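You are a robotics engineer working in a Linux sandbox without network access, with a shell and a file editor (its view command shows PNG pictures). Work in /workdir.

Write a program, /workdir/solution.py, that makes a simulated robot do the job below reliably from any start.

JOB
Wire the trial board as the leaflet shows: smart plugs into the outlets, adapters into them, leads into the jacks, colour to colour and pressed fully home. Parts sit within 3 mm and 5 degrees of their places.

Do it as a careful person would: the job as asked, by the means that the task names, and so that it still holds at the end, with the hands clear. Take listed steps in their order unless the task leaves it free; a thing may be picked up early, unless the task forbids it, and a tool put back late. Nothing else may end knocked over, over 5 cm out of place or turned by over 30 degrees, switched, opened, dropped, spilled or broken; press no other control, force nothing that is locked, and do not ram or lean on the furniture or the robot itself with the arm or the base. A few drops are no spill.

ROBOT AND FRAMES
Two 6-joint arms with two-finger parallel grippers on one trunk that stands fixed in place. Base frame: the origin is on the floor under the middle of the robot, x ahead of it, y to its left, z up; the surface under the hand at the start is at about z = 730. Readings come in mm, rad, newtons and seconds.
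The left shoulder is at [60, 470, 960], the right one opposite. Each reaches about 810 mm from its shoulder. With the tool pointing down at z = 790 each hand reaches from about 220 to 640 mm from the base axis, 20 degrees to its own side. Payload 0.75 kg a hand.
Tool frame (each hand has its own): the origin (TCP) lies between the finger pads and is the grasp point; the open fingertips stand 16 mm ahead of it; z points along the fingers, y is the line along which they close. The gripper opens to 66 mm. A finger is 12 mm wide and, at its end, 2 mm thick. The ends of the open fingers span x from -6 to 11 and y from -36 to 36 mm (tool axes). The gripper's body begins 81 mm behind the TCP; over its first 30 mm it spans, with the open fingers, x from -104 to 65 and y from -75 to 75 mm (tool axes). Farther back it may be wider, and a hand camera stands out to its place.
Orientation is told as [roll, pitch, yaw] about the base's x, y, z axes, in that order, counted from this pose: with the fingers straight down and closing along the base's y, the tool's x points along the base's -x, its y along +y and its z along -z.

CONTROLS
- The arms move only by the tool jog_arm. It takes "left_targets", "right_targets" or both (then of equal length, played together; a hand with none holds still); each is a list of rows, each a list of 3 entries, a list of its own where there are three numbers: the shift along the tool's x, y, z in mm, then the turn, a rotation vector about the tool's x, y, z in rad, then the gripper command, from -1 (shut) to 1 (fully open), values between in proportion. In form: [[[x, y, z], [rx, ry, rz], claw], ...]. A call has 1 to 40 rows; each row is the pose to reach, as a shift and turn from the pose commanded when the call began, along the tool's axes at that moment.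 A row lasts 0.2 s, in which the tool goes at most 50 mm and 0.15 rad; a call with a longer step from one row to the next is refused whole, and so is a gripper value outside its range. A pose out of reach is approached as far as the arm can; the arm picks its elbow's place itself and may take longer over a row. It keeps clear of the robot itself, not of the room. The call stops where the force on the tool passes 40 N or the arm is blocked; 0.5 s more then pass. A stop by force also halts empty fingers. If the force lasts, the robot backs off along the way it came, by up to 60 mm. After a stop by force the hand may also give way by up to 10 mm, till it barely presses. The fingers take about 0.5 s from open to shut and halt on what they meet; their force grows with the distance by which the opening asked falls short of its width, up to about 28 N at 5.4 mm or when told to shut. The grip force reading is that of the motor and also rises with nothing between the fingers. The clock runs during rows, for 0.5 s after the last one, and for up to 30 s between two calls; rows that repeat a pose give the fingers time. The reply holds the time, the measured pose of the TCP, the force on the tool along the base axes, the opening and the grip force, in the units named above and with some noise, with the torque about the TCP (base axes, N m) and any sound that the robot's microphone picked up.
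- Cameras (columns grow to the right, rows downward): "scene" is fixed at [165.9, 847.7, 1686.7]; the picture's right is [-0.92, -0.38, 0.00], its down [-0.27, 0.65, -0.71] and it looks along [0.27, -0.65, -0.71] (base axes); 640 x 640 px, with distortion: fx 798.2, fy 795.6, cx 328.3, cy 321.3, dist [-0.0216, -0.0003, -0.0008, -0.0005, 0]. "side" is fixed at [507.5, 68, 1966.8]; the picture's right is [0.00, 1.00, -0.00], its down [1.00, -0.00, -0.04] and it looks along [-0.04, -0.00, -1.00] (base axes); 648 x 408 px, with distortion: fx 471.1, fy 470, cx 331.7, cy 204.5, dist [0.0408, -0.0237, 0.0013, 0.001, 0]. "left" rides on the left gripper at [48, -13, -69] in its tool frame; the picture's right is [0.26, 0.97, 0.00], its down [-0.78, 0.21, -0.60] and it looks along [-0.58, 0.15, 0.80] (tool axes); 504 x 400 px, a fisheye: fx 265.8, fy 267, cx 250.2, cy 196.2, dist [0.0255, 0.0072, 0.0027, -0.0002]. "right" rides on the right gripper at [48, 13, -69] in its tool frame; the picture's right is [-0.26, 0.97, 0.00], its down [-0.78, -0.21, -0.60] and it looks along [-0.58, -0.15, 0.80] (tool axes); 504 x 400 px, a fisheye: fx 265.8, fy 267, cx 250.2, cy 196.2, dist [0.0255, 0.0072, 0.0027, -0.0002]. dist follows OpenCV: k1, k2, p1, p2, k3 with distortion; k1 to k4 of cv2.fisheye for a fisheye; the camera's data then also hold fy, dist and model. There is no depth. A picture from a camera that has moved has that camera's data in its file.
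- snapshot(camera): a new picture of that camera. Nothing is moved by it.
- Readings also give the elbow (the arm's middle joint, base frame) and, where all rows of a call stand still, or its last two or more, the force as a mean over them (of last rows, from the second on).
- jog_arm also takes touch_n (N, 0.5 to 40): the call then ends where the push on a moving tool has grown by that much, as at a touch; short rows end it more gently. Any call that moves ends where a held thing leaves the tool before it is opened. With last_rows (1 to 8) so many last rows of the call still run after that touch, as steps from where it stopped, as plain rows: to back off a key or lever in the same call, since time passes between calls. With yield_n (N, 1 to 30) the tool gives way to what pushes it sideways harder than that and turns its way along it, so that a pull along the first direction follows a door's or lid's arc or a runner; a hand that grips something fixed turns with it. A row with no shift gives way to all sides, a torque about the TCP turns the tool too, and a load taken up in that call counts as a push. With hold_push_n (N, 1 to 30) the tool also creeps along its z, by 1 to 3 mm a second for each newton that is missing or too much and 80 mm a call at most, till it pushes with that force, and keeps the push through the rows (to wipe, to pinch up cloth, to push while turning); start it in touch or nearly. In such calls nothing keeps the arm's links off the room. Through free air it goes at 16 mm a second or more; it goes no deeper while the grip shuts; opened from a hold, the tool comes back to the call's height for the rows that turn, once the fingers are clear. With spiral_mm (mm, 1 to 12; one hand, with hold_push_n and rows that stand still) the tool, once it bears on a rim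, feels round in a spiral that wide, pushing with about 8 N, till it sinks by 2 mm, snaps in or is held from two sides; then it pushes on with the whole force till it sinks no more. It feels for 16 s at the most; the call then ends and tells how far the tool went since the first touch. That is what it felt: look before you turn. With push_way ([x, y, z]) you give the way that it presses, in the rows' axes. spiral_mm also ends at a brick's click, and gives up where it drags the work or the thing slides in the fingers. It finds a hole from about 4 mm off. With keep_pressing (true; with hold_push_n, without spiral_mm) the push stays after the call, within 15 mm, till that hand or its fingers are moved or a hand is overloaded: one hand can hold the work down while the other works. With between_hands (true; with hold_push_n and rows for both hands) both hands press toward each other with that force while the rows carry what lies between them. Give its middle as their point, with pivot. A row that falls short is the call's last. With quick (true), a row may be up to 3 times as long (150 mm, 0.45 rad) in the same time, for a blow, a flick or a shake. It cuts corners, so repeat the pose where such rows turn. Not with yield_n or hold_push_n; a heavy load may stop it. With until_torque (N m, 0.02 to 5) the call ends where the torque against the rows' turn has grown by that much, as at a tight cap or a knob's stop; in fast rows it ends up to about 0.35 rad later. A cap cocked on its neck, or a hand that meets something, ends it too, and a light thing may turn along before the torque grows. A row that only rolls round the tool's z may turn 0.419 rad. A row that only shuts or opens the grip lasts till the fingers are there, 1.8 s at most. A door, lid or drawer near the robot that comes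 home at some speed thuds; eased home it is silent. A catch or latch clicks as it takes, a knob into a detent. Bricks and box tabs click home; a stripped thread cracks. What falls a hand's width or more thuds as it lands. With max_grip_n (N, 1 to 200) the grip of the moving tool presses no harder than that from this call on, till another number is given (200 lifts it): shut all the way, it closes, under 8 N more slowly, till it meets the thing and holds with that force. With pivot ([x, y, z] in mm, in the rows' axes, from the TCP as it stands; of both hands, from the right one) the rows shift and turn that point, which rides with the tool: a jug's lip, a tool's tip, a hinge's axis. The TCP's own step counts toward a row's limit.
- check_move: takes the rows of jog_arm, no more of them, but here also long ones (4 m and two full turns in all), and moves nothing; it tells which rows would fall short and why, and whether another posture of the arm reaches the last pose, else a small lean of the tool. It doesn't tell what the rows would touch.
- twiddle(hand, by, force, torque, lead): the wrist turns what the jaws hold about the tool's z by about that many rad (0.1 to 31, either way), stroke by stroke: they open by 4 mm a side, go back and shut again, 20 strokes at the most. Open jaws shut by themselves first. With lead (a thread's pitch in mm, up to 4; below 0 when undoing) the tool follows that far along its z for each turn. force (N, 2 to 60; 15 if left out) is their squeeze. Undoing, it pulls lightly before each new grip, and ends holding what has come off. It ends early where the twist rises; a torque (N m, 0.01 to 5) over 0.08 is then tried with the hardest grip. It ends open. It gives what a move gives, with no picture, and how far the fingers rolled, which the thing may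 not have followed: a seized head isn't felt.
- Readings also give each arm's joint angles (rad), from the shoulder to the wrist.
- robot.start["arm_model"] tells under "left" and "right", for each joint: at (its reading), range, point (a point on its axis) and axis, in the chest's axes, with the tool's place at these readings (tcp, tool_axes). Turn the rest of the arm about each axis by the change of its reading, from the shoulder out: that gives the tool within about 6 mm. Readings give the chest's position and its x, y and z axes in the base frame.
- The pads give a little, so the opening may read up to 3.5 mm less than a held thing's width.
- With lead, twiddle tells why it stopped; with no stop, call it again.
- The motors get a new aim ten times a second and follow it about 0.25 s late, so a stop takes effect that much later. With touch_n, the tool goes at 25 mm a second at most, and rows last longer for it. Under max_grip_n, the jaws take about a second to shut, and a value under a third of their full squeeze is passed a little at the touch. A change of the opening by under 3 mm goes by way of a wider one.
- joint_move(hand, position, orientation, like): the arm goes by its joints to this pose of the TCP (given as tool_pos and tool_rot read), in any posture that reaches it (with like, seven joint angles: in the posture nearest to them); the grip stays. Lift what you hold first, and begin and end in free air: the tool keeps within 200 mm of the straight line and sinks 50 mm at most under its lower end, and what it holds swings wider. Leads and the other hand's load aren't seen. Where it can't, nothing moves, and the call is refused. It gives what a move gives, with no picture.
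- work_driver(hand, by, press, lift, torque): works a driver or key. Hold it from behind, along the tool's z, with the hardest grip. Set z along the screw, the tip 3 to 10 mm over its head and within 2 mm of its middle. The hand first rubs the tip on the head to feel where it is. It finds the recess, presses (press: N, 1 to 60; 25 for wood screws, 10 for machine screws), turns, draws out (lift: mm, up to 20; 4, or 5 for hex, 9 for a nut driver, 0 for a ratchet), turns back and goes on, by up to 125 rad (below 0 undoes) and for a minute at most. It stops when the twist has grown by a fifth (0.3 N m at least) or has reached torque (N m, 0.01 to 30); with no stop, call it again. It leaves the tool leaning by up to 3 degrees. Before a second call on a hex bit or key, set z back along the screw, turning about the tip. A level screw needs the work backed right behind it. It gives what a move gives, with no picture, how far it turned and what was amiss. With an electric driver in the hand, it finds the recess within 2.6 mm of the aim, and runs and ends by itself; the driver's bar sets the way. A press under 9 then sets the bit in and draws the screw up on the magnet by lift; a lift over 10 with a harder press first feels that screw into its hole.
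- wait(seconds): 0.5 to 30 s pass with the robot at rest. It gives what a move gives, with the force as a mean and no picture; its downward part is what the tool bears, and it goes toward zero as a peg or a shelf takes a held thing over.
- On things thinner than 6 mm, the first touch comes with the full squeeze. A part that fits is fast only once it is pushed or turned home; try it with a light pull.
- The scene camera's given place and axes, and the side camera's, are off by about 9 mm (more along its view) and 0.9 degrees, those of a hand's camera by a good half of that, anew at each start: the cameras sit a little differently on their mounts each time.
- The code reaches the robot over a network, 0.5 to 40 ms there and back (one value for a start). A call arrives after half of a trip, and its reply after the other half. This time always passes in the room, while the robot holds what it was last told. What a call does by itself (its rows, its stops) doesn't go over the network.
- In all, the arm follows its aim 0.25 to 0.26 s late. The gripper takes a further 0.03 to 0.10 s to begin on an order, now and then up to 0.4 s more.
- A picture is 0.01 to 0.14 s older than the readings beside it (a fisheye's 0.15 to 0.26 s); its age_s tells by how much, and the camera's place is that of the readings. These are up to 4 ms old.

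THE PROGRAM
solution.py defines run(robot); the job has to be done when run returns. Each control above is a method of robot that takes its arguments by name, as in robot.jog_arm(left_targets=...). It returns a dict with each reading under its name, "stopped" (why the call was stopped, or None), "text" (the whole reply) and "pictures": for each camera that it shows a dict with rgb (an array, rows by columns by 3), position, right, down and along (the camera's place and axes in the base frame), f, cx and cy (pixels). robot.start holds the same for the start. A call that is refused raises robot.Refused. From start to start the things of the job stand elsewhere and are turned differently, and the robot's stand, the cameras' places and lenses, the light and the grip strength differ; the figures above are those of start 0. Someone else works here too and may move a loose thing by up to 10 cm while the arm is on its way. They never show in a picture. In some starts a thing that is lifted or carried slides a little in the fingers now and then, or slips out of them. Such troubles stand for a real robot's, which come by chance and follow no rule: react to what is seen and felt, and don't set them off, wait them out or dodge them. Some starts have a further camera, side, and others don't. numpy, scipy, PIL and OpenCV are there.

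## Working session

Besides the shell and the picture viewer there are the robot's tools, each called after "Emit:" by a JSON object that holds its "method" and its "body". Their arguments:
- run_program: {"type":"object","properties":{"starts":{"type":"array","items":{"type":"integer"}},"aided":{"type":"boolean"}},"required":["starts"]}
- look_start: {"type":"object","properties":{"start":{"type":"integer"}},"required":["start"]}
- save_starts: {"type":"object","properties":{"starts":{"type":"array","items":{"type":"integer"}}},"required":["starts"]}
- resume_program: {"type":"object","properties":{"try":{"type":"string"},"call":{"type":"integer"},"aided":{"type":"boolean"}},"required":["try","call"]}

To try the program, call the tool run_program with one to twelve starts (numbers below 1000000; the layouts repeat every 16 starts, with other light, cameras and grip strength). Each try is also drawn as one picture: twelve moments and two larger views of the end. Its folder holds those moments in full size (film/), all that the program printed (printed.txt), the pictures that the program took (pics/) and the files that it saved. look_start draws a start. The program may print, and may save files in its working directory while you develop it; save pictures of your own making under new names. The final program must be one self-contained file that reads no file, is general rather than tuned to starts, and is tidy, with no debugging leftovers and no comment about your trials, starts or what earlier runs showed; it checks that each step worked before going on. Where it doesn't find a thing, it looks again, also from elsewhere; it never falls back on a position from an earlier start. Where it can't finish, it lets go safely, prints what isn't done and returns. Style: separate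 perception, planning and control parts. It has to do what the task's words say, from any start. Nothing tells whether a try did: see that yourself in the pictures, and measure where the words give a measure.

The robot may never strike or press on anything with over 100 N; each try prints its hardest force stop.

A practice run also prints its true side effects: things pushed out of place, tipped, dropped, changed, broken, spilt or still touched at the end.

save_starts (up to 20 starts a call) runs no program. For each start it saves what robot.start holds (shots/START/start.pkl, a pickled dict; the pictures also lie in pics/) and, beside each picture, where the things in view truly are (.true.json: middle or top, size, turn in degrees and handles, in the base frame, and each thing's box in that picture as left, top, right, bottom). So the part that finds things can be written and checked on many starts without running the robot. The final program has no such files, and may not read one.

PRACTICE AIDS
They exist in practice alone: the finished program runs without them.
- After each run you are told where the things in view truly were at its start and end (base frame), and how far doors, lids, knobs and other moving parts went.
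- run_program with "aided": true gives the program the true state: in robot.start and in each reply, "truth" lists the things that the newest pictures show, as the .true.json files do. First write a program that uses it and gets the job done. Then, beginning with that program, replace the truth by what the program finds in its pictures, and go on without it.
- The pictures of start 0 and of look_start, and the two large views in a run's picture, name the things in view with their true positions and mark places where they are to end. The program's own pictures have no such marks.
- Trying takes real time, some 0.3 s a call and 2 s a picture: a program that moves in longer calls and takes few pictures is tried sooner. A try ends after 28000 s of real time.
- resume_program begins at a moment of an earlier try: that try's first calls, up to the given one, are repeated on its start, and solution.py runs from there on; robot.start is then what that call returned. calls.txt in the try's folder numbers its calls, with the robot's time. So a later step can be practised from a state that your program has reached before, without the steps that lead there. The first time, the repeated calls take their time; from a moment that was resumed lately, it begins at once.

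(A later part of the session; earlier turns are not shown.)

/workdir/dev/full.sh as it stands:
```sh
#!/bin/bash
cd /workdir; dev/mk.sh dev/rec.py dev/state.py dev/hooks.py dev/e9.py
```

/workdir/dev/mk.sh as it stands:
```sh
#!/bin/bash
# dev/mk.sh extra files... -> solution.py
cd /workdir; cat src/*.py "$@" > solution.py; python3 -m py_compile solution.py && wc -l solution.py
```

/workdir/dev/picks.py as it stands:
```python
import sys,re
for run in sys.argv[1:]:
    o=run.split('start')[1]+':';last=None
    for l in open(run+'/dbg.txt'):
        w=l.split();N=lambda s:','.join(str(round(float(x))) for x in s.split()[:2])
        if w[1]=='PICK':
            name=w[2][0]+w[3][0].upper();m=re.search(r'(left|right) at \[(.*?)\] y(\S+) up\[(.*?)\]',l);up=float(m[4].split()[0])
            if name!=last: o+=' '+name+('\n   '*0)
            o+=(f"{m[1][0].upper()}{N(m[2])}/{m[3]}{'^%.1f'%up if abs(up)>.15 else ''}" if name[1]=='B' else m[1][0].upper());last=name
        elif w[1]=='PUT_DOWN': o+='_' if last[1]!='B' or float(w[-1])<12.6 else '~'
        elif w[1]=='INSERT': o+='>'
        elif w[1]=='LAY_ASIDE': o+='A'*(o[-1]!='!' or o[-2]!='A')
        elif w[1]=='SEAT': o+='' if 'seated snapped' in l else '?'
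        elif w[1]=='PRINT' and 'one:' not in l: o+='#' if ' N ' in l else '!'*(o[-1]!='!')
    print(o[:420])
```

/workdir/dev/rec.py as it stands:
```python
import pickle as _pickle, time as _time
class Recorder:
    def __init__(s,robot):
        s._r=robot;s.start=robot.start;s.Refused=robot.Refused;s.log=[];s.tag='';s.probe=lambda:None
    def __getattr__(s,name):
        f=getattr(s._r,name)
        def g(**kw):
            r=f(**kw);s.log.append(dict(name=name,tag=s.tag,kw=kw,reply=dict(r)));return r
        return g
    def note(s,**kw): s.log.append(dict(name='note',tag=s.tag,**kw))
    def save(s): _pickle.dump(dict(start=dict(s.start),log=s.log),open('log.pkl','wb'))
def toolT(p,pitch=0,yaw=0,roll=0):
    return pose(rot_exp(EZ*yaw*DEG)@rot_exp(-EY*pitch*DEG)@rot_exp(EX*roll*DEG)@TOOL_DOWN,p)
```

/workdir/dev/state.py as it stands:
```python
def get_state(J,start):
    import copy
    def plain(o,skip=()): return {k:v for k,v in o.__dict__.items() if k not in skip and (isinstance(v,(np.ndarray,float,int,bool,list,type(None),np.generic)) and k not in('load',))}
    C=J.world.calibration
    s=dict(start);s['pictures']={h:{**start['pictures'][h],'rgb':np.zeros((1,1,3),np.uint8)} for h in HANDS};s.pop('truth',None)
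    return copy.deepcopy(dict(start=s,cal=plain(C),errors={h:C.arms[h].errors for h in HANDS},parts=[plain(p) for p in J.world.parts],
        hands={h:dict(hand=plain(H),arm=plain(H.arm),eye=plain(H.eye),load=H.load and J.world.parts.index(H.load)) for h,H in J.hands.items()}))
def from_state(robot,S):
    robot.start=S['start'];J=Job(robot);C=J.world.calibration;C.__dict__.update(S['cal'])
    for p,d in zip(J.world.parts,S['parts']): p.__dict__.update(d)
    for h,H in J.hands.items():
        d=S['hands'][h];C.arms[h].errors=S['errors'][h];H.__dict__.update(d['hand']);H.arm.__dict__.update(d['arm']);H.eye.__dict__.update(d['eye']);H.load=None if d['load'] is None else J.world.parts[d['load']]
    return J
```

```bash
cd /workdir; cat src/k_arm.py src/l_hand.py; cat dev/hooks.py dev/e9.py
```

```text
# =============================================================================
# Control: one soft arm, in the angles of its own readings
# =============================================================================

class Arm:
    """Friction makes each joint trail its command by an amount that depends on the way it last went.

    The commands lead by that amount; what is still missing is learnt as a trim.
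    """

    ROW_SHIFT, ROW_TURN = 45.0, 0.14
    RUN_UP = np.array([0.004, 0.012, 0.012, 0.006, 0.006, 0.006])
    STIFFNESS = np.array([260.0, 260.0, 210.0, 40.0, 40.0, 20.0])  # N m / rad

    def __init__(self, robot, hand, linkage):
        self.robot, self.hand, self.linkage = robot, hand, linkage
        self.claw = 1.0
        self.snaps = 0
        self.adrift = True
        self.trim = np.zeros((2, 6))
        self.way = np.ones(6, int)
        self.take(robot.start)
        self.aim = self.angles
        self.command = self.pose

    def take(self, reply):
        hand = self.hand
        self.pose = read_tool_pose(reply, hand)
        self.angles = self.linkage.solve(self.pose)
        self.posture = list(reply[hand + "_joint angles"])
        self.force = np.array(reply[hand + "_force"], float)
        self.gap = reply[hand + "_finger_gap"]
        self.snaps += any("heard" in line and ("snap" in line or "click" in line) for line in reply["text"].splitlines())

    def lead(self, angles, way):
        """Command minus reading of each joint while it goes down (way 0) or up (way 1)."""
        stretch = norm(self.linkage.to_wrist(self.linkage.forward(angles))[:2]) / 500
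        usual = np.array([[-0.002, -0.046 * stretch, -0.014, -0.003, -0.002, -0.002],
                          [0.002, -0.006 * stretch, 0.002, 0.001, 0.002, 0.002]])
        return (usual + self.trim)[way, np.arange(6)]

    def rebase(self):
        """Makes the commanded pose known; the hand has to be in free air."""
        goal = self.linkage.forward(self.angles + self.lead(self.angles, self.way))
        orientation = Rotation.from_matrix(goal[:3, :3] @ TOOL_DOWN).as_euler("xyz")
        try:
            self.take(self.robot.joint_move(hand=self.hand, position=goal[:3, 3].tolist(),
                                            orientation=orientation.tolist(), like=self.posture))
            self.command, self.aim, self.adrift = goal, self.angles, False
        except self.robot.Refused:
            pass

    def send(self, commands):
        """Plays commanded poses; raises Blocked where the robot stops or falls short."""
        rows, last = [], self.command
        for command in commands:
            distance, angle = separation(last, command)
            count = int(max(distance / self.ROW_SHIFT, angle / self.ROW_TURN)) + 1
            rows += [blend(last, command, (i + 1) / count) for i in range(count)]
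            last = command
        for first in range(0, len(rows), 40):
            batch = rows[first:first + 40]
            twists = [pose_twist(inv(self.command) @ row) for row in batch]
            targets = [[t[:3].tolist(), t[3:].tolist(), self.claw] for t in twists]
            try:
                reply = self.robot.jog_arm(**{self.hand + "_targets": targets})
            except self.robot.Refused as refusal:
                self.aim = self.angles
                raise Blocked(str(refusal))
            self.take(reply)
            self.command = batch[-1]
            if reply["stopped"] or "out of reach" in reply["text"]:
                self.command, self.aim, self.adrift = self.pose, self.angles, True
                raise Blocked(reply["stopped"] or "the %s arm fell short" % self.hand)

    def commands(self, path, pace):
        """Commanded poses that take the joints through the path, about 'pace' mm to a row."""
        commands, last = [], self.aim
        for goal in path:
            distance, angle = separation(self.linkage.forward(last), self.linkage.forward(goal))
            count = int(max(distance / pace, max(angle, np.abs(goal - last).max()) / min(0.12, pace / 200))) + 1
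            self.way = np.where(np.abs(goal - last) > 0.001, goal > last, self.way).astype(int)
            for angles in np.linspace(last, goal, count + 1)[1:]:
                commands.append(self.linkage.forward(angles + self.lead(angles, self.way)))
            last = goal
        self.aim = last
        return commands

    def move(self, path, pace=35.0):
        commands = self.commands(path, pace)
        self.send(commands + commands[-1:])

    def home_in(self, before, goal, within, tries=4):
        """Comes to the goal from the side of 'before', again and again, till the reading is right there."""
        run_up = np.where(goal >= before, 1, -1) * np.maximum(np.abs(goal - before), self.RUN_UP)
        for _ in range(tries):
            commands = self.commands([goal - run_up], 15) + self.commands([goal], 5)
            self.send(commands + commands[-1:])
            self.trim[self.way, np.arange(6)] += np.clip(goal - self.angles, -0.02, 0.02)
            self.trim = np.clip(self.trim, -0.04, 0.04)
            distance, angle = separation(self.pose, self.linkage.forward(goal))
            if distance + 40 * angle < within:
                break

    def press(self, way, force):
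        """Leads the joints beyond the aim by what it takes to push along this way (base axes) and no other."""
        push, jacobian = self.linkage.forward(self.aim)[:3, :3].T @ way, self.linkage.jacobian(self.aim)
        motion = np.linalg.lstsq(jacobian, np.r_[push, 0, 0, 0], rcond=None)[0]
        self.way = np.where(np.abs(motion) > 2e-4, motion > 0, self.way).astype(int)
        torques = 1e-3 * force * push @ jacobian[:3]
        command = self.linkage.forward(self.aim + self.lead(self.aim, self.way) + torques / self.STIFFNESS)
        count = int(separation(self.command, command)[0] / 3) + 1
        self.send([blend(self.command, command, min((i + 1) / count, 1)) for i in range(count + 1)])

    def open_to(self, gap):
        """Sets the opening for the moves to come."""
        self.claw = float(np.clip(gap / 33 - 1, -1, 1))

    def grip(self, gap):
        self.open_to(gap)
        self.send([self.command] * 3)


class Hand:
    """An arm with its camera and its load, moved by true poses of the tool."""

    def __init__(self, robot, name, world):
        self.name, self.world = name, world
        self.side = 1 if name == "left" else -1
        self.model = world.calibration.arms[name]
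        self.arm = Arm(robot, name, self.model.linkage)
        self.eye = Eye(robot, name, self.model)
        self.load = None
        self.grasp = np.eye(4)
        self.width = 0.0

    @property
    def tool(self):
        return self.model.tool(self.arm.angles)

    @property
    def aim(self):
        return self.model.tool(self.arm.aim)

    @property
    def gripping(self):
        return abs(self.arm.gap - self.width) < 4.5

    @property
    def askew(self):
        """Whether the fingers hold a plug by its edges."""
        return self.load.kind.rolls and self.arm.gap > self.width - 0.4

    @property
    def level_grasp(self):
        return unrolled(self.load.kind, self.grasp)

    def look(self):
        return self.eye.look(self.arm.gap)

    def outline(self):
        """Points on the hand and its load, in the tool's axes."""
        points = hand_points(max(self.arm.gap, 33 * (self.arm.claw + 1)))
        return np.r_[points, apply(inv(self.grasp), self.load.kind.outline)] if self.load else points

    def angles_for(self, tool):
        angles, linkage = self.model.angles(tool), self.model.linkage
        if linkage.spare_reach(tool) < 1.5 or (angles < linkage.limits[0]).any() or (angles > linkage.limits[1]).any():
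            raise Trouble("a pose is out of the %s arm's reach" % self.name)
        return angles

    def travel(self, tool, pace=35.0):
        """Goes to a pose by a path that keeps clear of all that is known."""
        path = [self.angles_for(tool)]
        if self.world.board is not None:
            path = route(self.model, Obstacles(self.world, leads=True), self.outline(), self.arm.aim, path[0])
        self.arm.move(path, pace)
        if self.arm.adrift:
            self.arm.rebase()

    def glide(self, tool, pace=8.0):
        """Goes to a pose on a straight line."""
        start = self.aim
        count = int(separation(start, tool)[0] / 20) + 1
        self.arm.move([self.angles_for(blend(start, tool, (i + 1) / count)) for i in range(count)], pace)

    def slide(self, step, pace=8.0):
        """Goes on from its aim by a step along the base axes."""
        self.glide(moved_by(self.aim, step), pace)

    def home_in(self, before, tool, within, tries):
        self.arm.home_in(self.angles_for(before), self.angles_for(tool), within, tries)

    def press(self, tool, way, force):
        self.arm.aim = self.angles_for(tool)
        self.arm.press(way, force)

    def draw_back(self, distance):
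        self.glide(within_reach(self.model.linkage, self.aim @ shift(z=-distance)))

    def take(self, part, width):
        self.arm.grip(0)
        self.load, self.width, part.held = part, width, True
        self.grasp = squared(part.kind, inv(part.kind.levelled(part.pose)) @ self.tool)

    def let_go(self):
        """Opens the fingers and draws them back."""
        part, self.load = self.load, None
        part.pose, part.held = self.tool @ inv(self.grasp), False
        self.arm.grip(max(self.width, self.arm.gap) + SPARE_OPENING)
        self.draw_back(APPROACH)

    def park(self):
        parked = looking_pose((330, 430 * self.side, 970), 0)
        if separation(self.tool, parked)[0] > 30:
            self.travel(parked, 42.0)


import sys
_print=print
def shape_name(sh):
    for i,k in enumerate(KINDS):
        if sh is k.holder: return (i,'holder')
        for c in COLOURS:
            if sh is k.shapes[c]: return (i,c)
    return 'board'
def _hooks(robot):
    np.set_printoptions(precision=1,suppress=True,linewidth=200)
    LOG=open('dbg.txt','w')
    def log(*a): _print(len([e for e in robot.log if e['name']!='note']),*a,file=LOG,flush=True)
    globals()['log']=log;globals()['print']=lambda *a:(log('PRINT',*a),_print(*a) if 'Done:' in str(a) or 'done:' in str(a) else 0)
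    def dots(f):
        o=f.outline
        if len(o)<8: return np.zeros((0,3))
        m=o.linearise(f.view)[0];return np.c_[o.origin+m[:,None]*o.normal,o.match(m,2.)[1]].astype(np.float32)
    def note(s,view,part,f):
        robot.note(fit=part.name,dots=dots(f),view=f.view,q=f.quality,mount=view.mount,glare=view.photo.glare,held=part.held,camera=view.camera,tool=view.tool,holder=part.holder,others=[(shape_name(b[0]),b[1]) for b in s.bodies([part])])
    def wrap(cls,name):
        def deco(g):
            f=getattr(cls,name);setattr(cls,name,lambda *a,**k:g(f,*a,**k))
        return deco
    fits=[]
    @wrap(World,'fit_part')
    def _(f,s,view,part,*a,**k): r=f(s,view,part,*a,**k);fits.append((part,r));return r
    @wrap(World,'refit')
    def _(f,s,view,part,guesses,*a,**k):
        fits.clear();guess=guesses[0];r=f(s,view,part,guesses,*a,**k);b=r or max((x[1] for x in fits),key=lambda x:x.merit);note(s,view,part,b);t=pose_twist(inv(guess)@b.pose)
        log(f"  fit{'' if r else ' FAILED'} {part.name} q{b.quality:.2f} n{b.count:.0f} sup{b.support:.2f} x{len(fits)} d",t[:3],t[3:]/DEG,f'z{b.pose[2,3]:.0f} roll{np.arctan2(b.pose[2,1],b.pose[2,2])/DEG:.0f}');return r
    @wrap(World,'measure_grasp')
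    def _(f,s,view,part,g,*a):
        fits.clear()
        try: r=f(s,view,part,g,*a)
        except Trouble: log('  grasp FAILED');raise
        t=pose_twist(g@inv(r));T=view.tool@inv(r);F=[x[1] for x in fits];b=min(F,key=lambda x:norm(x.pose[:3,3]-T[:3,3]));note(s,view,part,b)
        log(f"  {'SLID' if a[1] and (norm(t[:3])>1.5 or norm(t[3:])>3*DEG) else 'grasp'} q{b.quality:.2f}",t[:3],t[3:]/DEG);return r
    @wrap(World,'lie_in')
    def _(f,s,view,p,S):
        r=f(s,view,p,S);log('  lie',p.name,*(() if r is None else (r[:3,3],rot_log(r[:3,:3])/DEG)));return r
    @wrap(World,'search')
    def _(f,s,view,parts,*a):
        fits.clear();t=_time.process_time();f(s,view,parts,*a);o=''
        for p in parts:
            F=[x[1] for x in fits if x[0] is p]
            if F: b=max(F,key=lambda x:x.merit);note(s,view,p,b);o+=f" {p.name[:7]} q{b.quality:.2f} m{b.merit:.0f}={p.merit:.0f}"
        log('  search',o,f'{_time.process_time()-t:.0f}s')
    @wrap(World,'fit_board')
    def _(f,s,view,*a,**k):
        r=f(s,view,*a,**k)
        if r: robot.note(fit='board',dots=dots(r),view=r.view,q=r.quality)
        log('  board'+'+'*bool(a[0]),r and f'q{r.quality:.2f} n{r.count:.0f} s{r.surprise:.0f}');return r
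    @wrap(Job,'sight_socket')
    def _(f,s,hand,*a):
        S,lie=f(s,hand,*a);k=hand.load.kind;m,d=k.tip(lie);log('  tip',m[np.abs(k.way)<.5],f'd {d:.1f} rot',rot_log(lie[:3,:3])/DEG,'F',hand.arm.force,'snaps',hand.arm.snaps);return S,lie
    @wrap(Job,'check_seat')
    def _(f,s,hand,p):
        f(s,hand,p);log('SEAT',p.name,p.lie[:3,3],rot_log(p.lie[:3,:3])/DEG,'seated' if p.seated else 'NOT SEATED','snapped' if p.snapped else 'NO SNAP')
    def traced(cls,name,show):
        @wrap(cls,name)
        def _(f,s,*a,**k): log(name.upper(),show(s,*a));return f(s,*a,**k)
    traced(Job,'pick',lambda s,p,n,g,w:f"{p.name} {n} at {p.pose[:3,3]} y{heading(p.pose)/DEG:.0f} up{p.pose[2,:3]} g{g[:3,3]} pitch {np.arctan2(g[0,2],-g[2,2])/DEG:.0f}{'' if g[1,1]>.9 else '*'}")
    traced(Job,'put_down',lambda s,h,st:f"{st[:3,3]} y{heading(st)/DEG:.0f} up{st[2,:3]} gap {h.arm.gap}")
    traced(Job,'lay_aside',lambda s,h:'');traced(Job,'inspect',lambda s:'');traced(Job,'locate',lambda s,p:p.name);traced(Job,'insert',lambda s,h:f"{h.load.name} {h.name} gap {h.arm.gap} grasp {rot_log(h.grasp[:3,:3]@TOOL_DOWN)/DEG}")
    @wrap(Arm,'press')
    def _(f,s,w,F): log('  press',f"{F:.0f}");f(s,w,F)
    traced(GraspPlan,'snatch',lambda s,p:'')
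    @wrap(Job,'install')
    def _(f,s,p):
        _pickle.dump(get_state(s,robot.start),open(f"ckpt_{len([e for e in robot.log if e['name']!='note'])}.pkl",'wb'))
        f(s,p)
    @wrap(Arm,'home_in')
    def _(f,s,b,g,*a,**k):
        n=len(robot.log);f(s,b,g,*a,**k);log('  home',len(robot.log)-n,s.pose[:3,3]-s.linkage.forward(g)[:3,3],round(separation(s.pose,s.linkage.forward(g))[1]/DEG,1),'trim',s.trim[s.way,np.arange(6)]*1e3)


_run=run
def run(robot):
    robot=Recorder(robot);_hooks(robot)
    try: _run(robot)
    finally: robot.save()
```

```bash
cd /workdir; dev/full.sh; rm -rf bak/src_018; cp -r src bak/src_018
```

```text
2370 solution.py
```

Emit:
{"method": "run_program", "body": {"starts": [32,33,34,36,37,38,40,43,45,46,61,51]}}

```text
start 32: the program ran to its end; ended at 804 s after 429 calls; force stops 0; side effects: none; picture: runs/018_start32/film.png
truly, at the start (base frame, mm): green smart plug middle [631.0, -290.0, 762.0], turned -107.0 degrees; red smart plug middle [611.0, -357.0, 762.0], turned -107.0 degrees; blue smart plug middle [651.0, -223.0, 762.0], turned -107.0 degrees; green adapter middle [656.0, 321.0, 760.0], turned -102.0 degrees; red adapter middle [637.0, 238.0, 760.0], turned -102.0 degrees; blue adapter middle [619.0, 155.0, 760.0], turned -102.0 degrees; green barrel plug middle [379.0, 382.0, 736.0], turned -102.0 degrees; red barrel plug middle [361.0, 299.0, 736.0], turned -102.0 degrees; blue barrel plug middle [343.0, 216.0, 736.0], turned -102.0 degrees; red adapter lead middle [492.0, 270.0, 735.0]; blue adapter lead middle [474.0, 187.0, 735.0]; green adapter lead middle [510.0, 353.0, 735.0]; adapter holder middle [650.0, 236.0, 740.0], turned -102.0 degrees
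truly, at the end (base frame, mm): green smart plug middle [500.0, 95.0, 781.0], turned -90.0 degrees; red smart plug middle [500.0, 30.0, 781.0], turned -90.0 degrees; blue smart plug middle [500.0, -35.0, 781.0], turned -90.0 degrees; green adapter middle [492.0, 95.0, 816.0], turned -90.0 degrees; red adapter middle [492.0, 30.0, 816.0], turned -90.0 degrees; blue adapter middle [492.0, -35.0, 816.0], turned -90.0 degrees; green barrel plug middle [486.0, -144.0, 772.0], turned 90.0 degrees; red barrel plug middle [486.0, -194.0, 772.0], turned 90.0 degrees; blue barrel plug middle [486.0, -94.0, 772.0], turned 90.0 degrees; smart plug holder middle [636.0, -292.0, 740.0], turned -107.0 degrees; red adapter lead middle [427.0, -89.0, 771.0]; adapter holder middle [650.0, 236.0, 740.0], turned -102.0 degrees; blue adapter lead middle [418.0, -58.0, 757.0]
Done: all nine plugs are seated.

start 33: the program ran to its end; ended at 6591 s after 2597 calls; force stops 5, the hardest at 40 N; side effects: none; picture: runs/018_start33/film.png
truly, at the start (base frame, mm): green smart plug middle [597.0, -281.0, 762.0], turned -59.0 degrees; red smart plug middle [634.0, -341.0, 762.0], turned -59.0 degrees; blue smart plug middle [561.0, -221.0, 762.0], turned -59.0 degrees; green adapter middle [660.0, 411.0, 760.0], turned -90.0 degrees; red adapter middle [660.0, 326.0, 760.0], turned -90.0 degrees; blue adapter middle [660.0, 241.0, 760.0], turned -90.0 degrees; green barrel plug middle [377.0, 412.0, 736.0], turned -90.0 degrees; red barrel plug middle [377.0, 327.0, 736.0], turned -90.0 degrees; blue barrel plug middle [376.0, 242.0, 736.0], turned -90.0 degrees; smart plug holder middle [601.0, -279.0, 740.0], turned -59.0 degrees
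truly, at the end (base frame, mm): green smart plug middle [500.0, 195.0, 781.0], turned -90.0 degrees; red smart plug middle [500.0, 130.0, 781.0], turned -90.0 degrees; blue smart plug middle [500.0, 65.0, 781.0], turned -90.0 degrees; green adapter middle [492.0, 195.0, 816.0], turned -90.0 degrees; red adapter middle [492.0, 130.0, 816.0], turned -90.0 degrees; blue adapter middle [492.0, 65.0, 816.0], turned -90.0 degrees; green barrel plug middle [486.0, -44.0, 772.0], turned 89.0 degrees; red barrel plug middle [486.0, -94.0, 772.0], turned -90.0 degrees; blue barrel plug middle [307.0, 13.0, 737.0], turned 17.0 degrees; smart plug holder middle [603.0, -278.0, 740.0], turned -59.0 degrees; blue adapter lead middle [387.0, 94.0, 752.0]; green adapter lead middle [429.0, 70.0, 765.0]; adapter holder middle [671.0, 327.0, 740.0], turned -91.0 degrees
Not done: blue barrel plug

start 34: the program ran to its end; ended at 1765 s after 639 calls; force stops 0; side effects: none; picture: runs/018_start34/film.png
truly, at the start (base frame, mm): green smart plug middle [565.0, -417.0, 762.0], turned -83.0 degrees; red smart plug middle [573.0, -486.0, 762.0], turned -83.0 degrees; blue smart plug middle [557.0, -347.0, 762.0], turned -83.0 degrees; green adapter middle [669.0, 281.0, 760.0], turned -92.0 degrees; red adapter middle [665.0, 196.0, 760.0], turned -92.0 degrees; blue adapter middle [662.0, 111.0, 760.0], turned -92.0 degrees; green barrel plug middle [386.0, 293.0, 736.0], turned -92.0 degrees; red barrel plug middle [382.0, 208.0, 736.0], turned -92.0 degrees; blue barrel plug middle [379.0, 123.0, 736.0], turned -92.0 degrees
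truly, at the end (base frame, mm): green smart plug middle [411.0, 116.0, 749.0], turned 27.0 degrees; red smart plug middle [500.0, 30.0, 781.0], turned -90.0 degrees; blue smart plug middle [500.0, -35.0, 781.0], turned -90.0 degrees; green adapter middle [376.0, 107.0, 748.0], turned 58.0 degrees; red adapter middle [288.0, 113.0, 756.0], turned 150.0 degrees; blue adapter middle [492.0, -35.0, 816.0], turned -90.0 degrees; green barrel plug middle [297.0, 53.0, 736.0], turned 31.0 degrees; red barrel plug middle [259.0, 175.0, 742.0], turned 31.0 degrees; blue barrel plug middle [306.0, -199.0, 737.0], turned -10.0 degrees; smart plug holder middle [570.0, -416.0, 740.0], turned -83.0 degrees; green adapter lead middle [277.0, 120.0, 752.0]; red adapter lead middle [287.0, 113.0, 753.0]; blue adapter lead middle [381.0, -90.0, 753.0]
Not done: red adapter, blue barrel plug, red barrel plug, green barrel plug

start 36: the program ran to its end; ended at 921 s after 481 calls; force stops 2, the hardest at 40 N; side effects: none; picture: runs/018_start36/film.png
truly, at the start (base frame, mm): green smart plug middle [611.0, -352.0, 762.0], turned -60.0 degrees; red smart plug middle [647.0, -412.0, 762.0], turned -60.0 degrees; blue smart plug middle [576.0, -291.0, 762.0], turned -60.0 degrees; green adapter middle [626.0, 337.0, 760.0], turned -97.0 degrees; red adapter middle [616.0, 253.0, 760.0], turned -97.0 degrees; blue adapter middle [605.0, 168.0, 760.0], turned -97.0 degrees; green barrel plug middle [345.0, 372.0, 736.0], turned -97.0 degrees; red barrel plug middle [335.0, 287.0, 736.0], turned -97.0 degrees; blue barrel plug middle [324.0, 203.0, 736.0], turned -97.0 degrees; blue adapter lead middle [458.0, 186.0, 735.0]; red adapter lead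 middle [468.0, 270.0, 735.0]; green adapter lead middle [479.0, 355.0, 735.0]; adapter holder middle [628.0, 251.0, 740.0], turned -97.0 degrees
truly, at the end (base frame, mm): green smart plug middle [500.0, 95.0, 781.0], turned -90.0 degrees; red smart plug middle [500.0, 30.0, 781.0], turned -90.0 degrees; blue smart plug middle [500.0, -35.0, 781.0], turned -90.0 degrees; green adapter middle [492.0, 95.0, 816.0], turned -90.0 degrees; red adapter middle [492.0, 30.0, 816.0], turned -90.0 degrees; blue adapter middle [492.0, -35.0, 816.0], turned -90.0 degrees; green barrel plug middle [486.0, -144.0, 771.0], turned 90.0 degrees; red barrel plug middle [486.0, -194.0, 772.0], turned 90.0 degrees; blue barrel plug middle [486.0, -94.0, 772.0], turned -90.0 degrees; smart plug holder middle [615.0, -350.0, 740.0], turned -60.0 degrees; adapter holder middle [628.0, 251.0, 740.0], turned -97.0 degrees; red adapter lead middle [425.0, -88.0, 772.0]; blue adapter lead middle [427.0, -59.0, 768.0]
Done: all nine plugs are seated.

start 37: the program ran to its end; ended at 828 s after 451 calls; force stops 0; side effects: none; picture: runs/018_start37/film.png
truly, at the start (base frame, mm): green smart plug middle [406.0, -350.0, 762.0], turned -82.0 degrees; red smart plug middle [416.0, -420.0, 762.0], turned -82.0 degrees; blue smart plug middle [397.0, -281.0, 762.0], turned -82.0 degrees; green adapter middle [662.0, 344.0, 760.0], turned -94.0 degrees; red adapter middle [656.0, 259.0, 760.0], turned -94.0 degrees; blue adapter middle [650.0, 174.0, 760.0], turned -94.0 degrees; green barrel plug middle [379.0, 363.0, 736.0], turned -94.0 degrees; red barrel plug middle [373.0, 278.0, 736.0], turned -94.0 degrees; blue barrel plug middle [368.0, 193.0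, 736.0], turned -94.0 degrees; blue adapter lead middle [502.0, 184.0, 735.0]; smart plug holder middle [411.0, -350.0, 740.0], turned -82.0 degrees; red adapter lead middle [507.0, 269.0, 735.0]; green adapter lead middle [513.0, 353.0, 735.0]; leaflet middle [760.0, -212.0, 863.0], turned -82.0 degrees; adapter holder middle [668.0, 258.0, 740.0], turned -94.0 degrees
truly, at the end (base frame, mm): green smart plug middle [500.0, 95.0, 781.0], turned -90.0 degrees; red smart plug middle [500.0, 30.0, 781.0], turned -90.0 degrees; blue smart plug middle [500.0, -35.0, 781.0], turned -90.0 degrees; green adapter middle [492.0, 95.0, 816.0], turned -90.0 degrees; red adapter middle [492.0, 30.0, 816.0], turned -90.0 degrees; blue adapter middle [492.0, -35.0, 816.0], turned -90.0 degrees; green barrel plug middle [486.0, -144.0, 772.0], turned 89.0 degrees; red barrel plug middle [486.0, -194.0, 772.0], turned 90.0 degrees; blue barrel plug middle [486.0, -94.0, 772.0], turned 90.0 degrees; smart plug holder middle [410.0, -350.0, 740.0], turned -83.0 degrees; red adapter lead middle [427.0, -89.0, 771.0]; adapter holder middle [667.0, 259.0, 740.0], turned -93.0 degrees; blue adapter lead middle [420.0, -58.0, 757.0]
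Done: all nine plugs are seated.

start 38: the program ran to its end; ended at 769 s after 400 calls; force stops 0; side effects: none; picture: runs/018_start38/film.png
truly, at the start (base frame, mm): green smart plug middle [588.0, -373.0, 762.0], turned -72.0 degrees; red smart plug middle [609.0, -439.0, 762.0], turned -72.0 degrees; blue smart plug middle [566.0, -306.0, 762.0], turned -72.0 degrees; green adapter middle [651.0, 333.0, 760.0], turned -101.0 degrees; red adapter middle [635.0, 250.0, 760.0], turned -101.0 degrees; blue adapter middle [618.0, 167.0, 760.0], turned -101.0 degrees; green barrel plug middle [373.0, 388.0, 736.0], turned -101.0 degrees; red barrel plug middle [357.0, 305.0, 736.0], turned -101.0 degrees; blue barrel plug middle [340.0, 222.0, 736.0], turned -101.0 degrees; blue adapter lead middle [472.0, 195.0, 735.0]; red adapter lead middle [489.0, 278.0, 735.0]; green adapter lead middle [505.0, 362.0, 735.0]; adapter holder middle [647.0, 248.0, 740.0], turned -101.0 degrees
truly, at the end (base frame, mm): green smart plug middle [500.0, 95.0, 781.0], turned -90.0 degrees; red smart plug middle [500.0, 30.0, 781.0], turned -90.0 degrees; blue smart plug middle [500.0, -35.0, 781.0], turned -90.0 degrees; green adapter middle [492.0, 95.0, 816.0], turned -90.0 degrees; red adapter middle [491.0, 30.0, 816.0], turned -90.0 degrees; blue adapter middle [492.0, -35.0, 816.0], turned -90.0 degrees; green barrel plug middle [486.0, -144.0, 772.0], turned 90.0 degrees; red barrel plug middle [486.0, -194.0, 772.0], turned 90.0 degrees; blue barrel plug middle [486.0, -94.0, 772.0], turned 90.0 degrees; smart plug holder middle [592.0, -371.0, 740.0], turned -73.0 degrees; red adapter lead middle [427.0, -89.0, 771.0]; adapter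 holder middle [647.0, 248.0, 740.0], turned -101.0 degrees; blue adapter lead middle [419.0, -58.0, 757.0]
Done: all nine plugs are seated.

start 40: the program ran to its end; ended at 866 s after 441 calls; force stops 1, the hardest at 40 N; side effects: none; picture: runs/018_start40/film.png
truly, at the start (base frame, mm): green smart plug middle [386.0, -395.0, 762.0], turned -113.0 degrees; red smart plug middle [359.0, -460.0, 762.0], turned -113.0 degrees; blue smart plug middle [413.0, -331.0, 762.0], turned -113.0 degrees; green adapter middle [748.0, 368.0, 760.0], turned -96.0 degrees; red adapter middle [738.0, 283.0, 760.0], turned -96.0 degrees; blue adapter middle [729.0, 199.0, 760.0], turned -96.0 degrees; green barrel plug middle [466.0, 399.0, 736.0], turned -96.0 degrees; red barrel plug middle [457.0, 315.0, 736.0], turned -96.0 degrees; blue barrel plug middle [447.0, 230.0, 736.0], turned -96.0 degrees; smart plug holder middle [391.0, -397.0, 740.0], turned -113.0 degrees
truly, at the end (base frame, mm): green smart plug middle [500.0, 95.0, 781.0], turned -90.0 degrees; red smart plug middle [500.0, 30.0, 781.0], turned -90.0 degrees; blue smart plug middle [500.0, -35.0, 781.0], turned -90.0 degrees; green adapter middle [492.0, 95.0, 816.0], turned -91.0 degrees; red adapter middle [492.0, 30.0, 816.0], turned -90.0 degrees; blue adapter middle [491.0, -35.0, 816.0], turned -90.0 degrees; green barrel plug middle [486.0, -144.0, 772.0], turned 90.0 degrees; red barrel plug middle [486.0, -194.0, 772.0], turned 90.0 degrees; blue barrel plug middle [486.0, -94.0, 772.0], turned 90.0 degrees; smart plug holder middle [391.0, -397.0, 740.0], turned -113.0 degrees; red adapter lead middle [428.0, -88.0, 770.0]; blue adapter lead middle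 [418.0, -56.0, 758.0]
Done: all nine plugs are seated.

start 43: the program ran to its end; ended at 833 s after 445 calls; force stops 0; side effects: none; picture: runs/018_start43/film.png
truly, at the start (base frame, mm): green smart plug middle [640.0, -360.0, 762.0], turned -73.0 degrees; red smart plug middle [660.0, -427.0, 762.0], turned -73.0 degrees; blue smart plug middle [620.0, -293.0, 762.0], turned -73.0 degrees; green adapter middle [614.0, 403.0, 760.0], turned -75.0 degrees; red adapter middle [636.0, 321.0, 760.0], turned -75.0 degrees; blue adapter middle [659.0, 239.0, 760.0], turned -75.0 degrees; green barrel plug middle [341.0, 328.0, 736.0], turned -75.0 degrees; red barrel plug middle [363.0, 246.0, 736.0], turned -75.0 degrees; blue barrel plug middle [386.0, 164.0, 736.0], turned -75.0 degrees; blue adapter lead middle [515.0, 199.0, 735.0]; red adapter lead middle [493.0, 281.0, 735.0]; green adapter lead middle [470.0, 363.0, 735.0]
truly, at the end (base frame, mm): green smart plug middle [500.0, 95.0, 781.0], turned -90.0 degrees; red smart plug middle [500.0, 30.0, 781.0], turned -90.0 degrees; blue smart plug middle [500.0, -35.0, 781.0], turned -90.0 degrees; green adapter middle [492.0, 95.0, 816.0], turned -90.0 degrees; red adapter middle [492.0, 30.0, 816.0], turned -90.0 degrees; blue adapter middle [492.0, -35.0, 816.0], turned -90.0 degrees; green barrel plug middle [485.0, -144.0, 771.0], turned -89.0 degrees; red barrel plug middle [486.0, -194.0, 772.0], turned 90.0 degrees; blue barrel plug middle [486.0, -94.0, 772.0], turned 90.0 degrees; smart plug holder middle [645.0, -358.0, 740.0], turned -73.0 degrees; adapter holder middle [649.0, 324.0, 740.0], turned -74.0 degrees; red adapter lead middle [430.0, -86.0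, 768.0]; blue adapter lead middle [422.0, -57.0, 756.0]
Done: all nine plugs are seated.

start 45: the program ran to its end; ended at 824 s after 430 calls; force stops 1, the hardest at 40 N; side effects: none; picture: runs/018_start45/film.png
truly, at the start (base frame, mm): green smart plug middle [470.0, -373.0, 762.0], turned -97.0 degrees; red smart plug middle [462.0, -443.0, 762.0], turned -97.0 degrees; blue smart plug middle [479.0, -304.0, 762.0], turned -97.0 degrees; green adapter middle [675.0, 436.0, 760.0], turned -84.0 degrees; red adapter middle [684.0, 351.0, 760.0], turned -84.0 degrees; blue adapter middle [693.0, 267.0, 760.0], turned -84.0 degrees; green barrel plug middle [393.0, 405.0, 736.0], turned -84.0 degrees; red barrel plug middle [402.0, 321.0, 736.0], turned -84.0 degrees; blue barrel plug middle [411.0, 236.0, 736.0], turned -84.0 degrees; smart plug holder middle [475.0, -374.0, 740.0], turned -97.0 degrees
truly, at the end (base frame, mm): green smart plug middle [500.0, 95.0, 781.0], turned -90.0 degrees; red smart plug middle [500.0, 30.0, 781.0], turned -90.0 degrees; blue smart plug middle [500.0, -35.0, 781.0], turned -90.0 degrees; green adapter middle [492.0, 95.0, 816.0], turned -90.0 degrees; red adapter middle [492.0, 30.0, 816.0], turned -90.0 degrees; blue adapter middle [492.0, -35.0, 816.0], turned -90.0 degrees; green barrel plug middle [486.0, -144.0, 772.0], turned 90.0 degrees; red barrel plug middle [486.0, -194.0, 772.0], turned 90.0 degrees; blue barrel plug middle [485.0, -94.0, 771.0], turned -87.0 degrees; smart plug holder middle [476.0, -374.0, 740.0], turned -97.0 degrees; red adapter lead middle [433.0, -87.0, 765.0]; adapter holder middle [696.0, 353.0, 740.0], turned -84.0 degrees; blue adapter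 lead middle [421.0, -62.0, 758.0]
Done: all nine plugs are seated.

start 46: the program ran to its end; ended at 1120 s after 579 calls; force stops 1, the hardest at 40 N; side effects: none; picture: runs/018_start46/film.png
truly, at the start (base frame, mm): green smart plug middle [559.0, -352.0, 762.0], turned -123.0 degrees; red smart plug middle [521.0, -411.0, 762.0], turned -123.0 degrees; blue smart plug middle [597.0, -294.0, 762.0], turned -123.0 degrees; green adapter middle [644.0, 384.0, 760.0], turned -95.0 degrees; red adapter middle [638.0, 299.0, 760.0], turned -95.0 degrees; blue adapter middle [631.0, 215.0, 760.0], turned -95.0 degrees; green barrel plug middle [362.0, 406.0, 736.0], turned -95.0 degrees; red barrel plug middle [355.0, 322.0, 736.0], turned -95.0 degrees; blue barrel plug middle [348.0, 237.0, 736.0], turned -95.0 degrees; blue adapter lead middle [482.0, 226.0, 735.0]; red adapter lead middle [489.0, 311.0, 735.0]; green adapter lead middle [496.0, 395.0, 735.0]
truly, at the end (base frame, mm): green smart plug middle [500.0, 95.0, 781.0], turned -90.0 degrees; red smart plug middle [500.0, 30.0, 781.0], turned -90.0 degrees; blue smart plug middle [500.0, -35.0, 781.0], turned -90.0 degrees; green adapter middle [492.0, 95.0, 816.0], turned -90.0 degrees; red adapter middle [492.0, 30.0, 816.0], turned -90.0 degrees; blue adapter middle [492.0, -35.0, 816.0], turned -90.0 degrees; green barrel plug middle [485.0, -144.0, 773.0], turned 90.0 degrees; red barrel plug middle [486.0, -194.0, 772.0], turned 90.0 degrees; blue barrel plug middle [486.0, -94.0, 772.0], turned 90.0 degrees; smart plug holder middle [563.0, -355.0, 740.0], turned -123.0 degrees; red adapter lead middle [428.0, -86.0, 768.0]; adapter holder middle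 [650.0, 298.0, 740.0], turned -95.0 degrees; blue adapter lead middle [421.0, -56.0, 758.0]
Done: all nine plugs are seated.

start 61: the program ran to its end; ended at 893 s after 469 calls; force stops 0; side effects: none; picture: runs/018_start61/film.png
truly, at the start (base frame, mm): green smart plug middle [470.0, -373.0, 762.0], turned -97.0 degrees; red smart plug middle [462.0, -443.0, 762.0], turned -97.0 degrees; blue smart plug middle [479.0, -304.0, 762.0], turned -97.0 degrees; green adapter middle [675.0, 436.0, 760.0], turned -84.0 degrees; red adapter middle [684.0, 351.0, 760.0], turned -84.0 degrees; blue adapter middle [693.0, 267.0, 760.0], turned -84.0 degrees; green barrel plug middle [393.0, 405.0, 736.0], turned -84.0 degrees; red barrel plug middle [402.0, 321.0, 736.0], turned -84.0 degrees; blue barrel plug middle [411.0, 236.0, 736.0], turned -84.0 degrees; smart plug holder middle [475.0, -374.0, 740.0], turned -97.0 degrees
truly, at the end (base frame, mm): green smart plug middle [500.0, 95.0, 781.0], turned -90.0 degrees; red smart plug middle [500.0, 30.0, 781.0], turned -90.0 degrees; blue smart plug middle [500.0, -35.0, 781.0], turned -90.0 degrees; green adapter middle [492.0, 95.0, 816.0], turned -90.0 degrees; red adapter middle [492.0, 30.0, 816.0], turned -90.0 degrees; blue adapter middle [492.0, -35.0, 816.0], turned -90.0 degrees; green barrel plug middle [486.0, -144.0, 772.0], turned 90.0 degrees; red barrel plug middle [486.0, -194.0, 772.0], turned 90.0 degrees; blue barrel plug middle [486.0, -94.0, 772.0], turned 90.0 degrees; smart plug holder middle [475.0, -374.0, 740.0], turned -97.0 degrees; red adapter lead middle [423.0, -89.0, 770.0]; adapter holder middle [696.0, 353.0, 740.0], turned -84.0 degrees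; blue adapter lead middle [415.0, -61.0, 757.0]
Done: all nine plugs are seated.

start 51: the program ran to its end; ended at 970 s after 504 calls; force stops 0; side effects: none; picture: runs/018_start51/film.png
truly, at the start (base frame, mm): green smart plug middle [532.0, -394.0, 762.0], turned -87.0 degrees; red smart plug middle [536.0, -463.0, 762.0], turned -87.0 degrees; blue smart plug middle [528.0, -324.0, 762.0], turned -87.0 degrees; green adapter middle [703.0, 450.0, 760.0], turned -70.0 degrees; red adapter middle [731.0, 370.0, 760.0], turned -70.0 degrees; blue adapter middle [760.0, 290.0, 760.0], turned -70.0 degrees; green barrel plug middle [436.0, 355.0, 736.0], turned -70.0 degrees; red barrel plug middle [464.0, 275.0, 736.0], turned -70.0 degrees; blue barrel plug middle [493.0, 195.0, 736.0], turned -70.0 degrees
truly, at the end (base frame, mm): green smart plug middle [500.0, 95.0, 781.0], turned -90.0 degrees; red smart plug middle [500.0, 30.0, 781.0], turned -90.0 degrees; blue smart plug middle [500.0, -35.0, 781.0], turned -90.0 degrees; green adapter middle [492.0, 95.0, 816.0], turned -90.0 degrees; red adapter middle [492.0, 30.0, 816.0], turned -90.0 degrees; blue adapter middle [492.0, -35.0, 816.0], turned -90.0 degrees; green barrel plug middle [486.0, -144.0, 771.0], turned -90.0 degrees; red barrel plug middle [486.0, -194.0, 771.0], turned 91.0 degrees; blue barrel plug middle [486.0, -94.0, 772.0], turned -90.0 degrees; smart plug holder middle [536.0, -393.0, 740.0], turned -87.0 degrees; red adapter lead middle [421.0, -87.0, 769.0]; blue adapter lead middle [417.0, -58.0, 766.0]
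Done: all nine plugs are seated.
```

```bash
cd /workdir; timeout 120 python3 dev/picks.py runs/018_start* 2>&1 | cut -c1-900 | tail -30; cat dev/brief.sh
```

```text
32: bSR> rSR_L> gSR_L> bAL_R> bBL347,197/108_R325,-60/-101_ rAL> rBL334,249/110_ gAL> bBR300,-212/-101> rBR268,-35/-101> gBL343,322/108_R298,-34/-101>
33: bSR_L>?L!L>#? rSR_L> gSR_L> bAL> bBL354,235/155_ rAL>#>#A#> rBL385,240/50_R358,-64/-94_ gAL> bBL284,-63/-95>!AR274,-2/-60_L310,3/-76>!AL344,37/-7>!AL339,62/-12>!AL342,35/-9>!AL344,65/-2>!AL306,32/-37_L307,-2/-78>!AR304,29/-42_L303,-6/-87>!AL306,28/-24_L274,-61/-84>!A rBR353,-62/-105># gBL351,400/95_R338,-55/-102>?R499,-38/-0> bBL311,22/-32>!AR303,2/-37_L341,-60/-61>!AR302,-25/-41_L303,-63/-86>!AR302,2/-40_L305,-6
34: bSR> rSR_L> gSR_L> bAL_R> bBL386,116/39!A!L322,27/66_R330,-68/-104_ rAL!L_L!L!L!L!L!L!L!L!L!L!L!L!L!L!L!L!L!L!L!L!L!L!L!L!L!L!L!L!L!L!L! gAL> gBL374,302/105_ rAL!L!L!L!L!L!L!L!L!L!L!L!L!L!L!L!L!L_L!AL!L!AL!L!L!AL!L_!
36: bSR> rSR_R!L_L> gSR_L> bAL_R> bBL434,57/41_R326,-63/-105_ rAL> rBL319,252/115_ gAL> bBR296,-210/-110> rBR265,-32/-106>#?R496,-190/-1> gBL323,288/114_R296,-34/-100>#
37: bSR> rSR_L> gSR_L> bAL> bBL340,168/99_ rAL> rBL346,244/107_ gAL> bBR296,-184/-100> rBR268,-33/-101> gBL347,316/106_R296,-36/-100>
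38: bSR> rSR_L> gSR_L> bAL_R> bBL342,197/110_ rAL> rBL325,255/112_ gAL> bBR302,-182/-86> rBR297,-35/-101> gBL337,319/107_R332,-34/-82>
40: bSR> rSR_L!L!L># gSR_L> bAL_R> bBL411,212/91_R333,-65/-99_ rAL> rBL355,213/92_ gAL> bBR303,-212/-84> rBR272,-40/-102> gBL343,275/102_R301,-34/-100>
43: bSR> rSR_L> gSR_L> bAL>?R> bBR364,147/83_ rAL> rBL390,222/77_ gAL> bBR299,-212/-93> rBR271,-38/-103> gBL305,283/117_R294,-34/-102>
45: bSR> rSR_L> gSR_L> bAL> bBL385,176/92_R321,-63/-100~ rAL> rBL373,263/100_ gAL> bBR299,-215/-110># rBR263,-36/-99> gBL348,311/102_R297,-37/-100>
46: bSR> rSR_L>!R_L_L_!AL>?L> gSR_L> bAL_R> bBL360,200/108_R325,-65/-100_ rAL> rBL334,241/114_ gAL> bBR295,-214/-101> rBL263,-38/-109_L267,-32/-106_L266,-32/-107_R267,-33/-106> gBL338,310/109_R296,-36/-101>#?R498,-146/-1>
51: bSR> rSR_L>!L_L> gSR_L> bAL_R> bBL434,147/74_R295,-63/-109_ rAL> rBL406,214/62_ gAL> bBR298,-218/-100> rBR266,-35/-98> gBL392,304/69_L269,-29/-109_R297,-32/-87>
61: bSR> rSR_L> gSR_L> bAL>!?R> bBL348,166/102!AR302,34/77_ rAL> rBL363,265/91_ gAL> bBR297,-211/-113> rBR264,-36/-100>?R497,-193/-1> gBL346,310/104_R297,-35/-101>
#!/bin/bash
# key lines of a dbg.txt (V=1: also tips and presses); optional from/to call numbers
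if [ -n "$V" ]; then X='^$'; else X='  tip\|  press\|  search'; fi
awk -v a=${2:-0} -v b=${3:-99999} '$1>=a && $1<=b' $1/dbg.txt | grep -v ' board q0.[789]\| board q1' | grep -v 'fit [a-z].*q\(0.[89]\|1.0\)' | grep -v '  home \|  grasp q\|  lie ' | grep -v 'board None' | grep -v "$X" | sed 's/  */ /g;s/\[ /[/g;s/ \]/]/g;s/ smart plug/S/;s/ adapter/A/;s/ barrel plug/B/;s/-0\. /0 /g;s/0\. /0 /g;s/(the readings are from.*//;s/; the commanded pose.*//;s/up\[0 0 1.\] //;s/ g\[[^]]*\]//;s/the force on the tool passed its limit at //' | uniq | cut -c1-150
```

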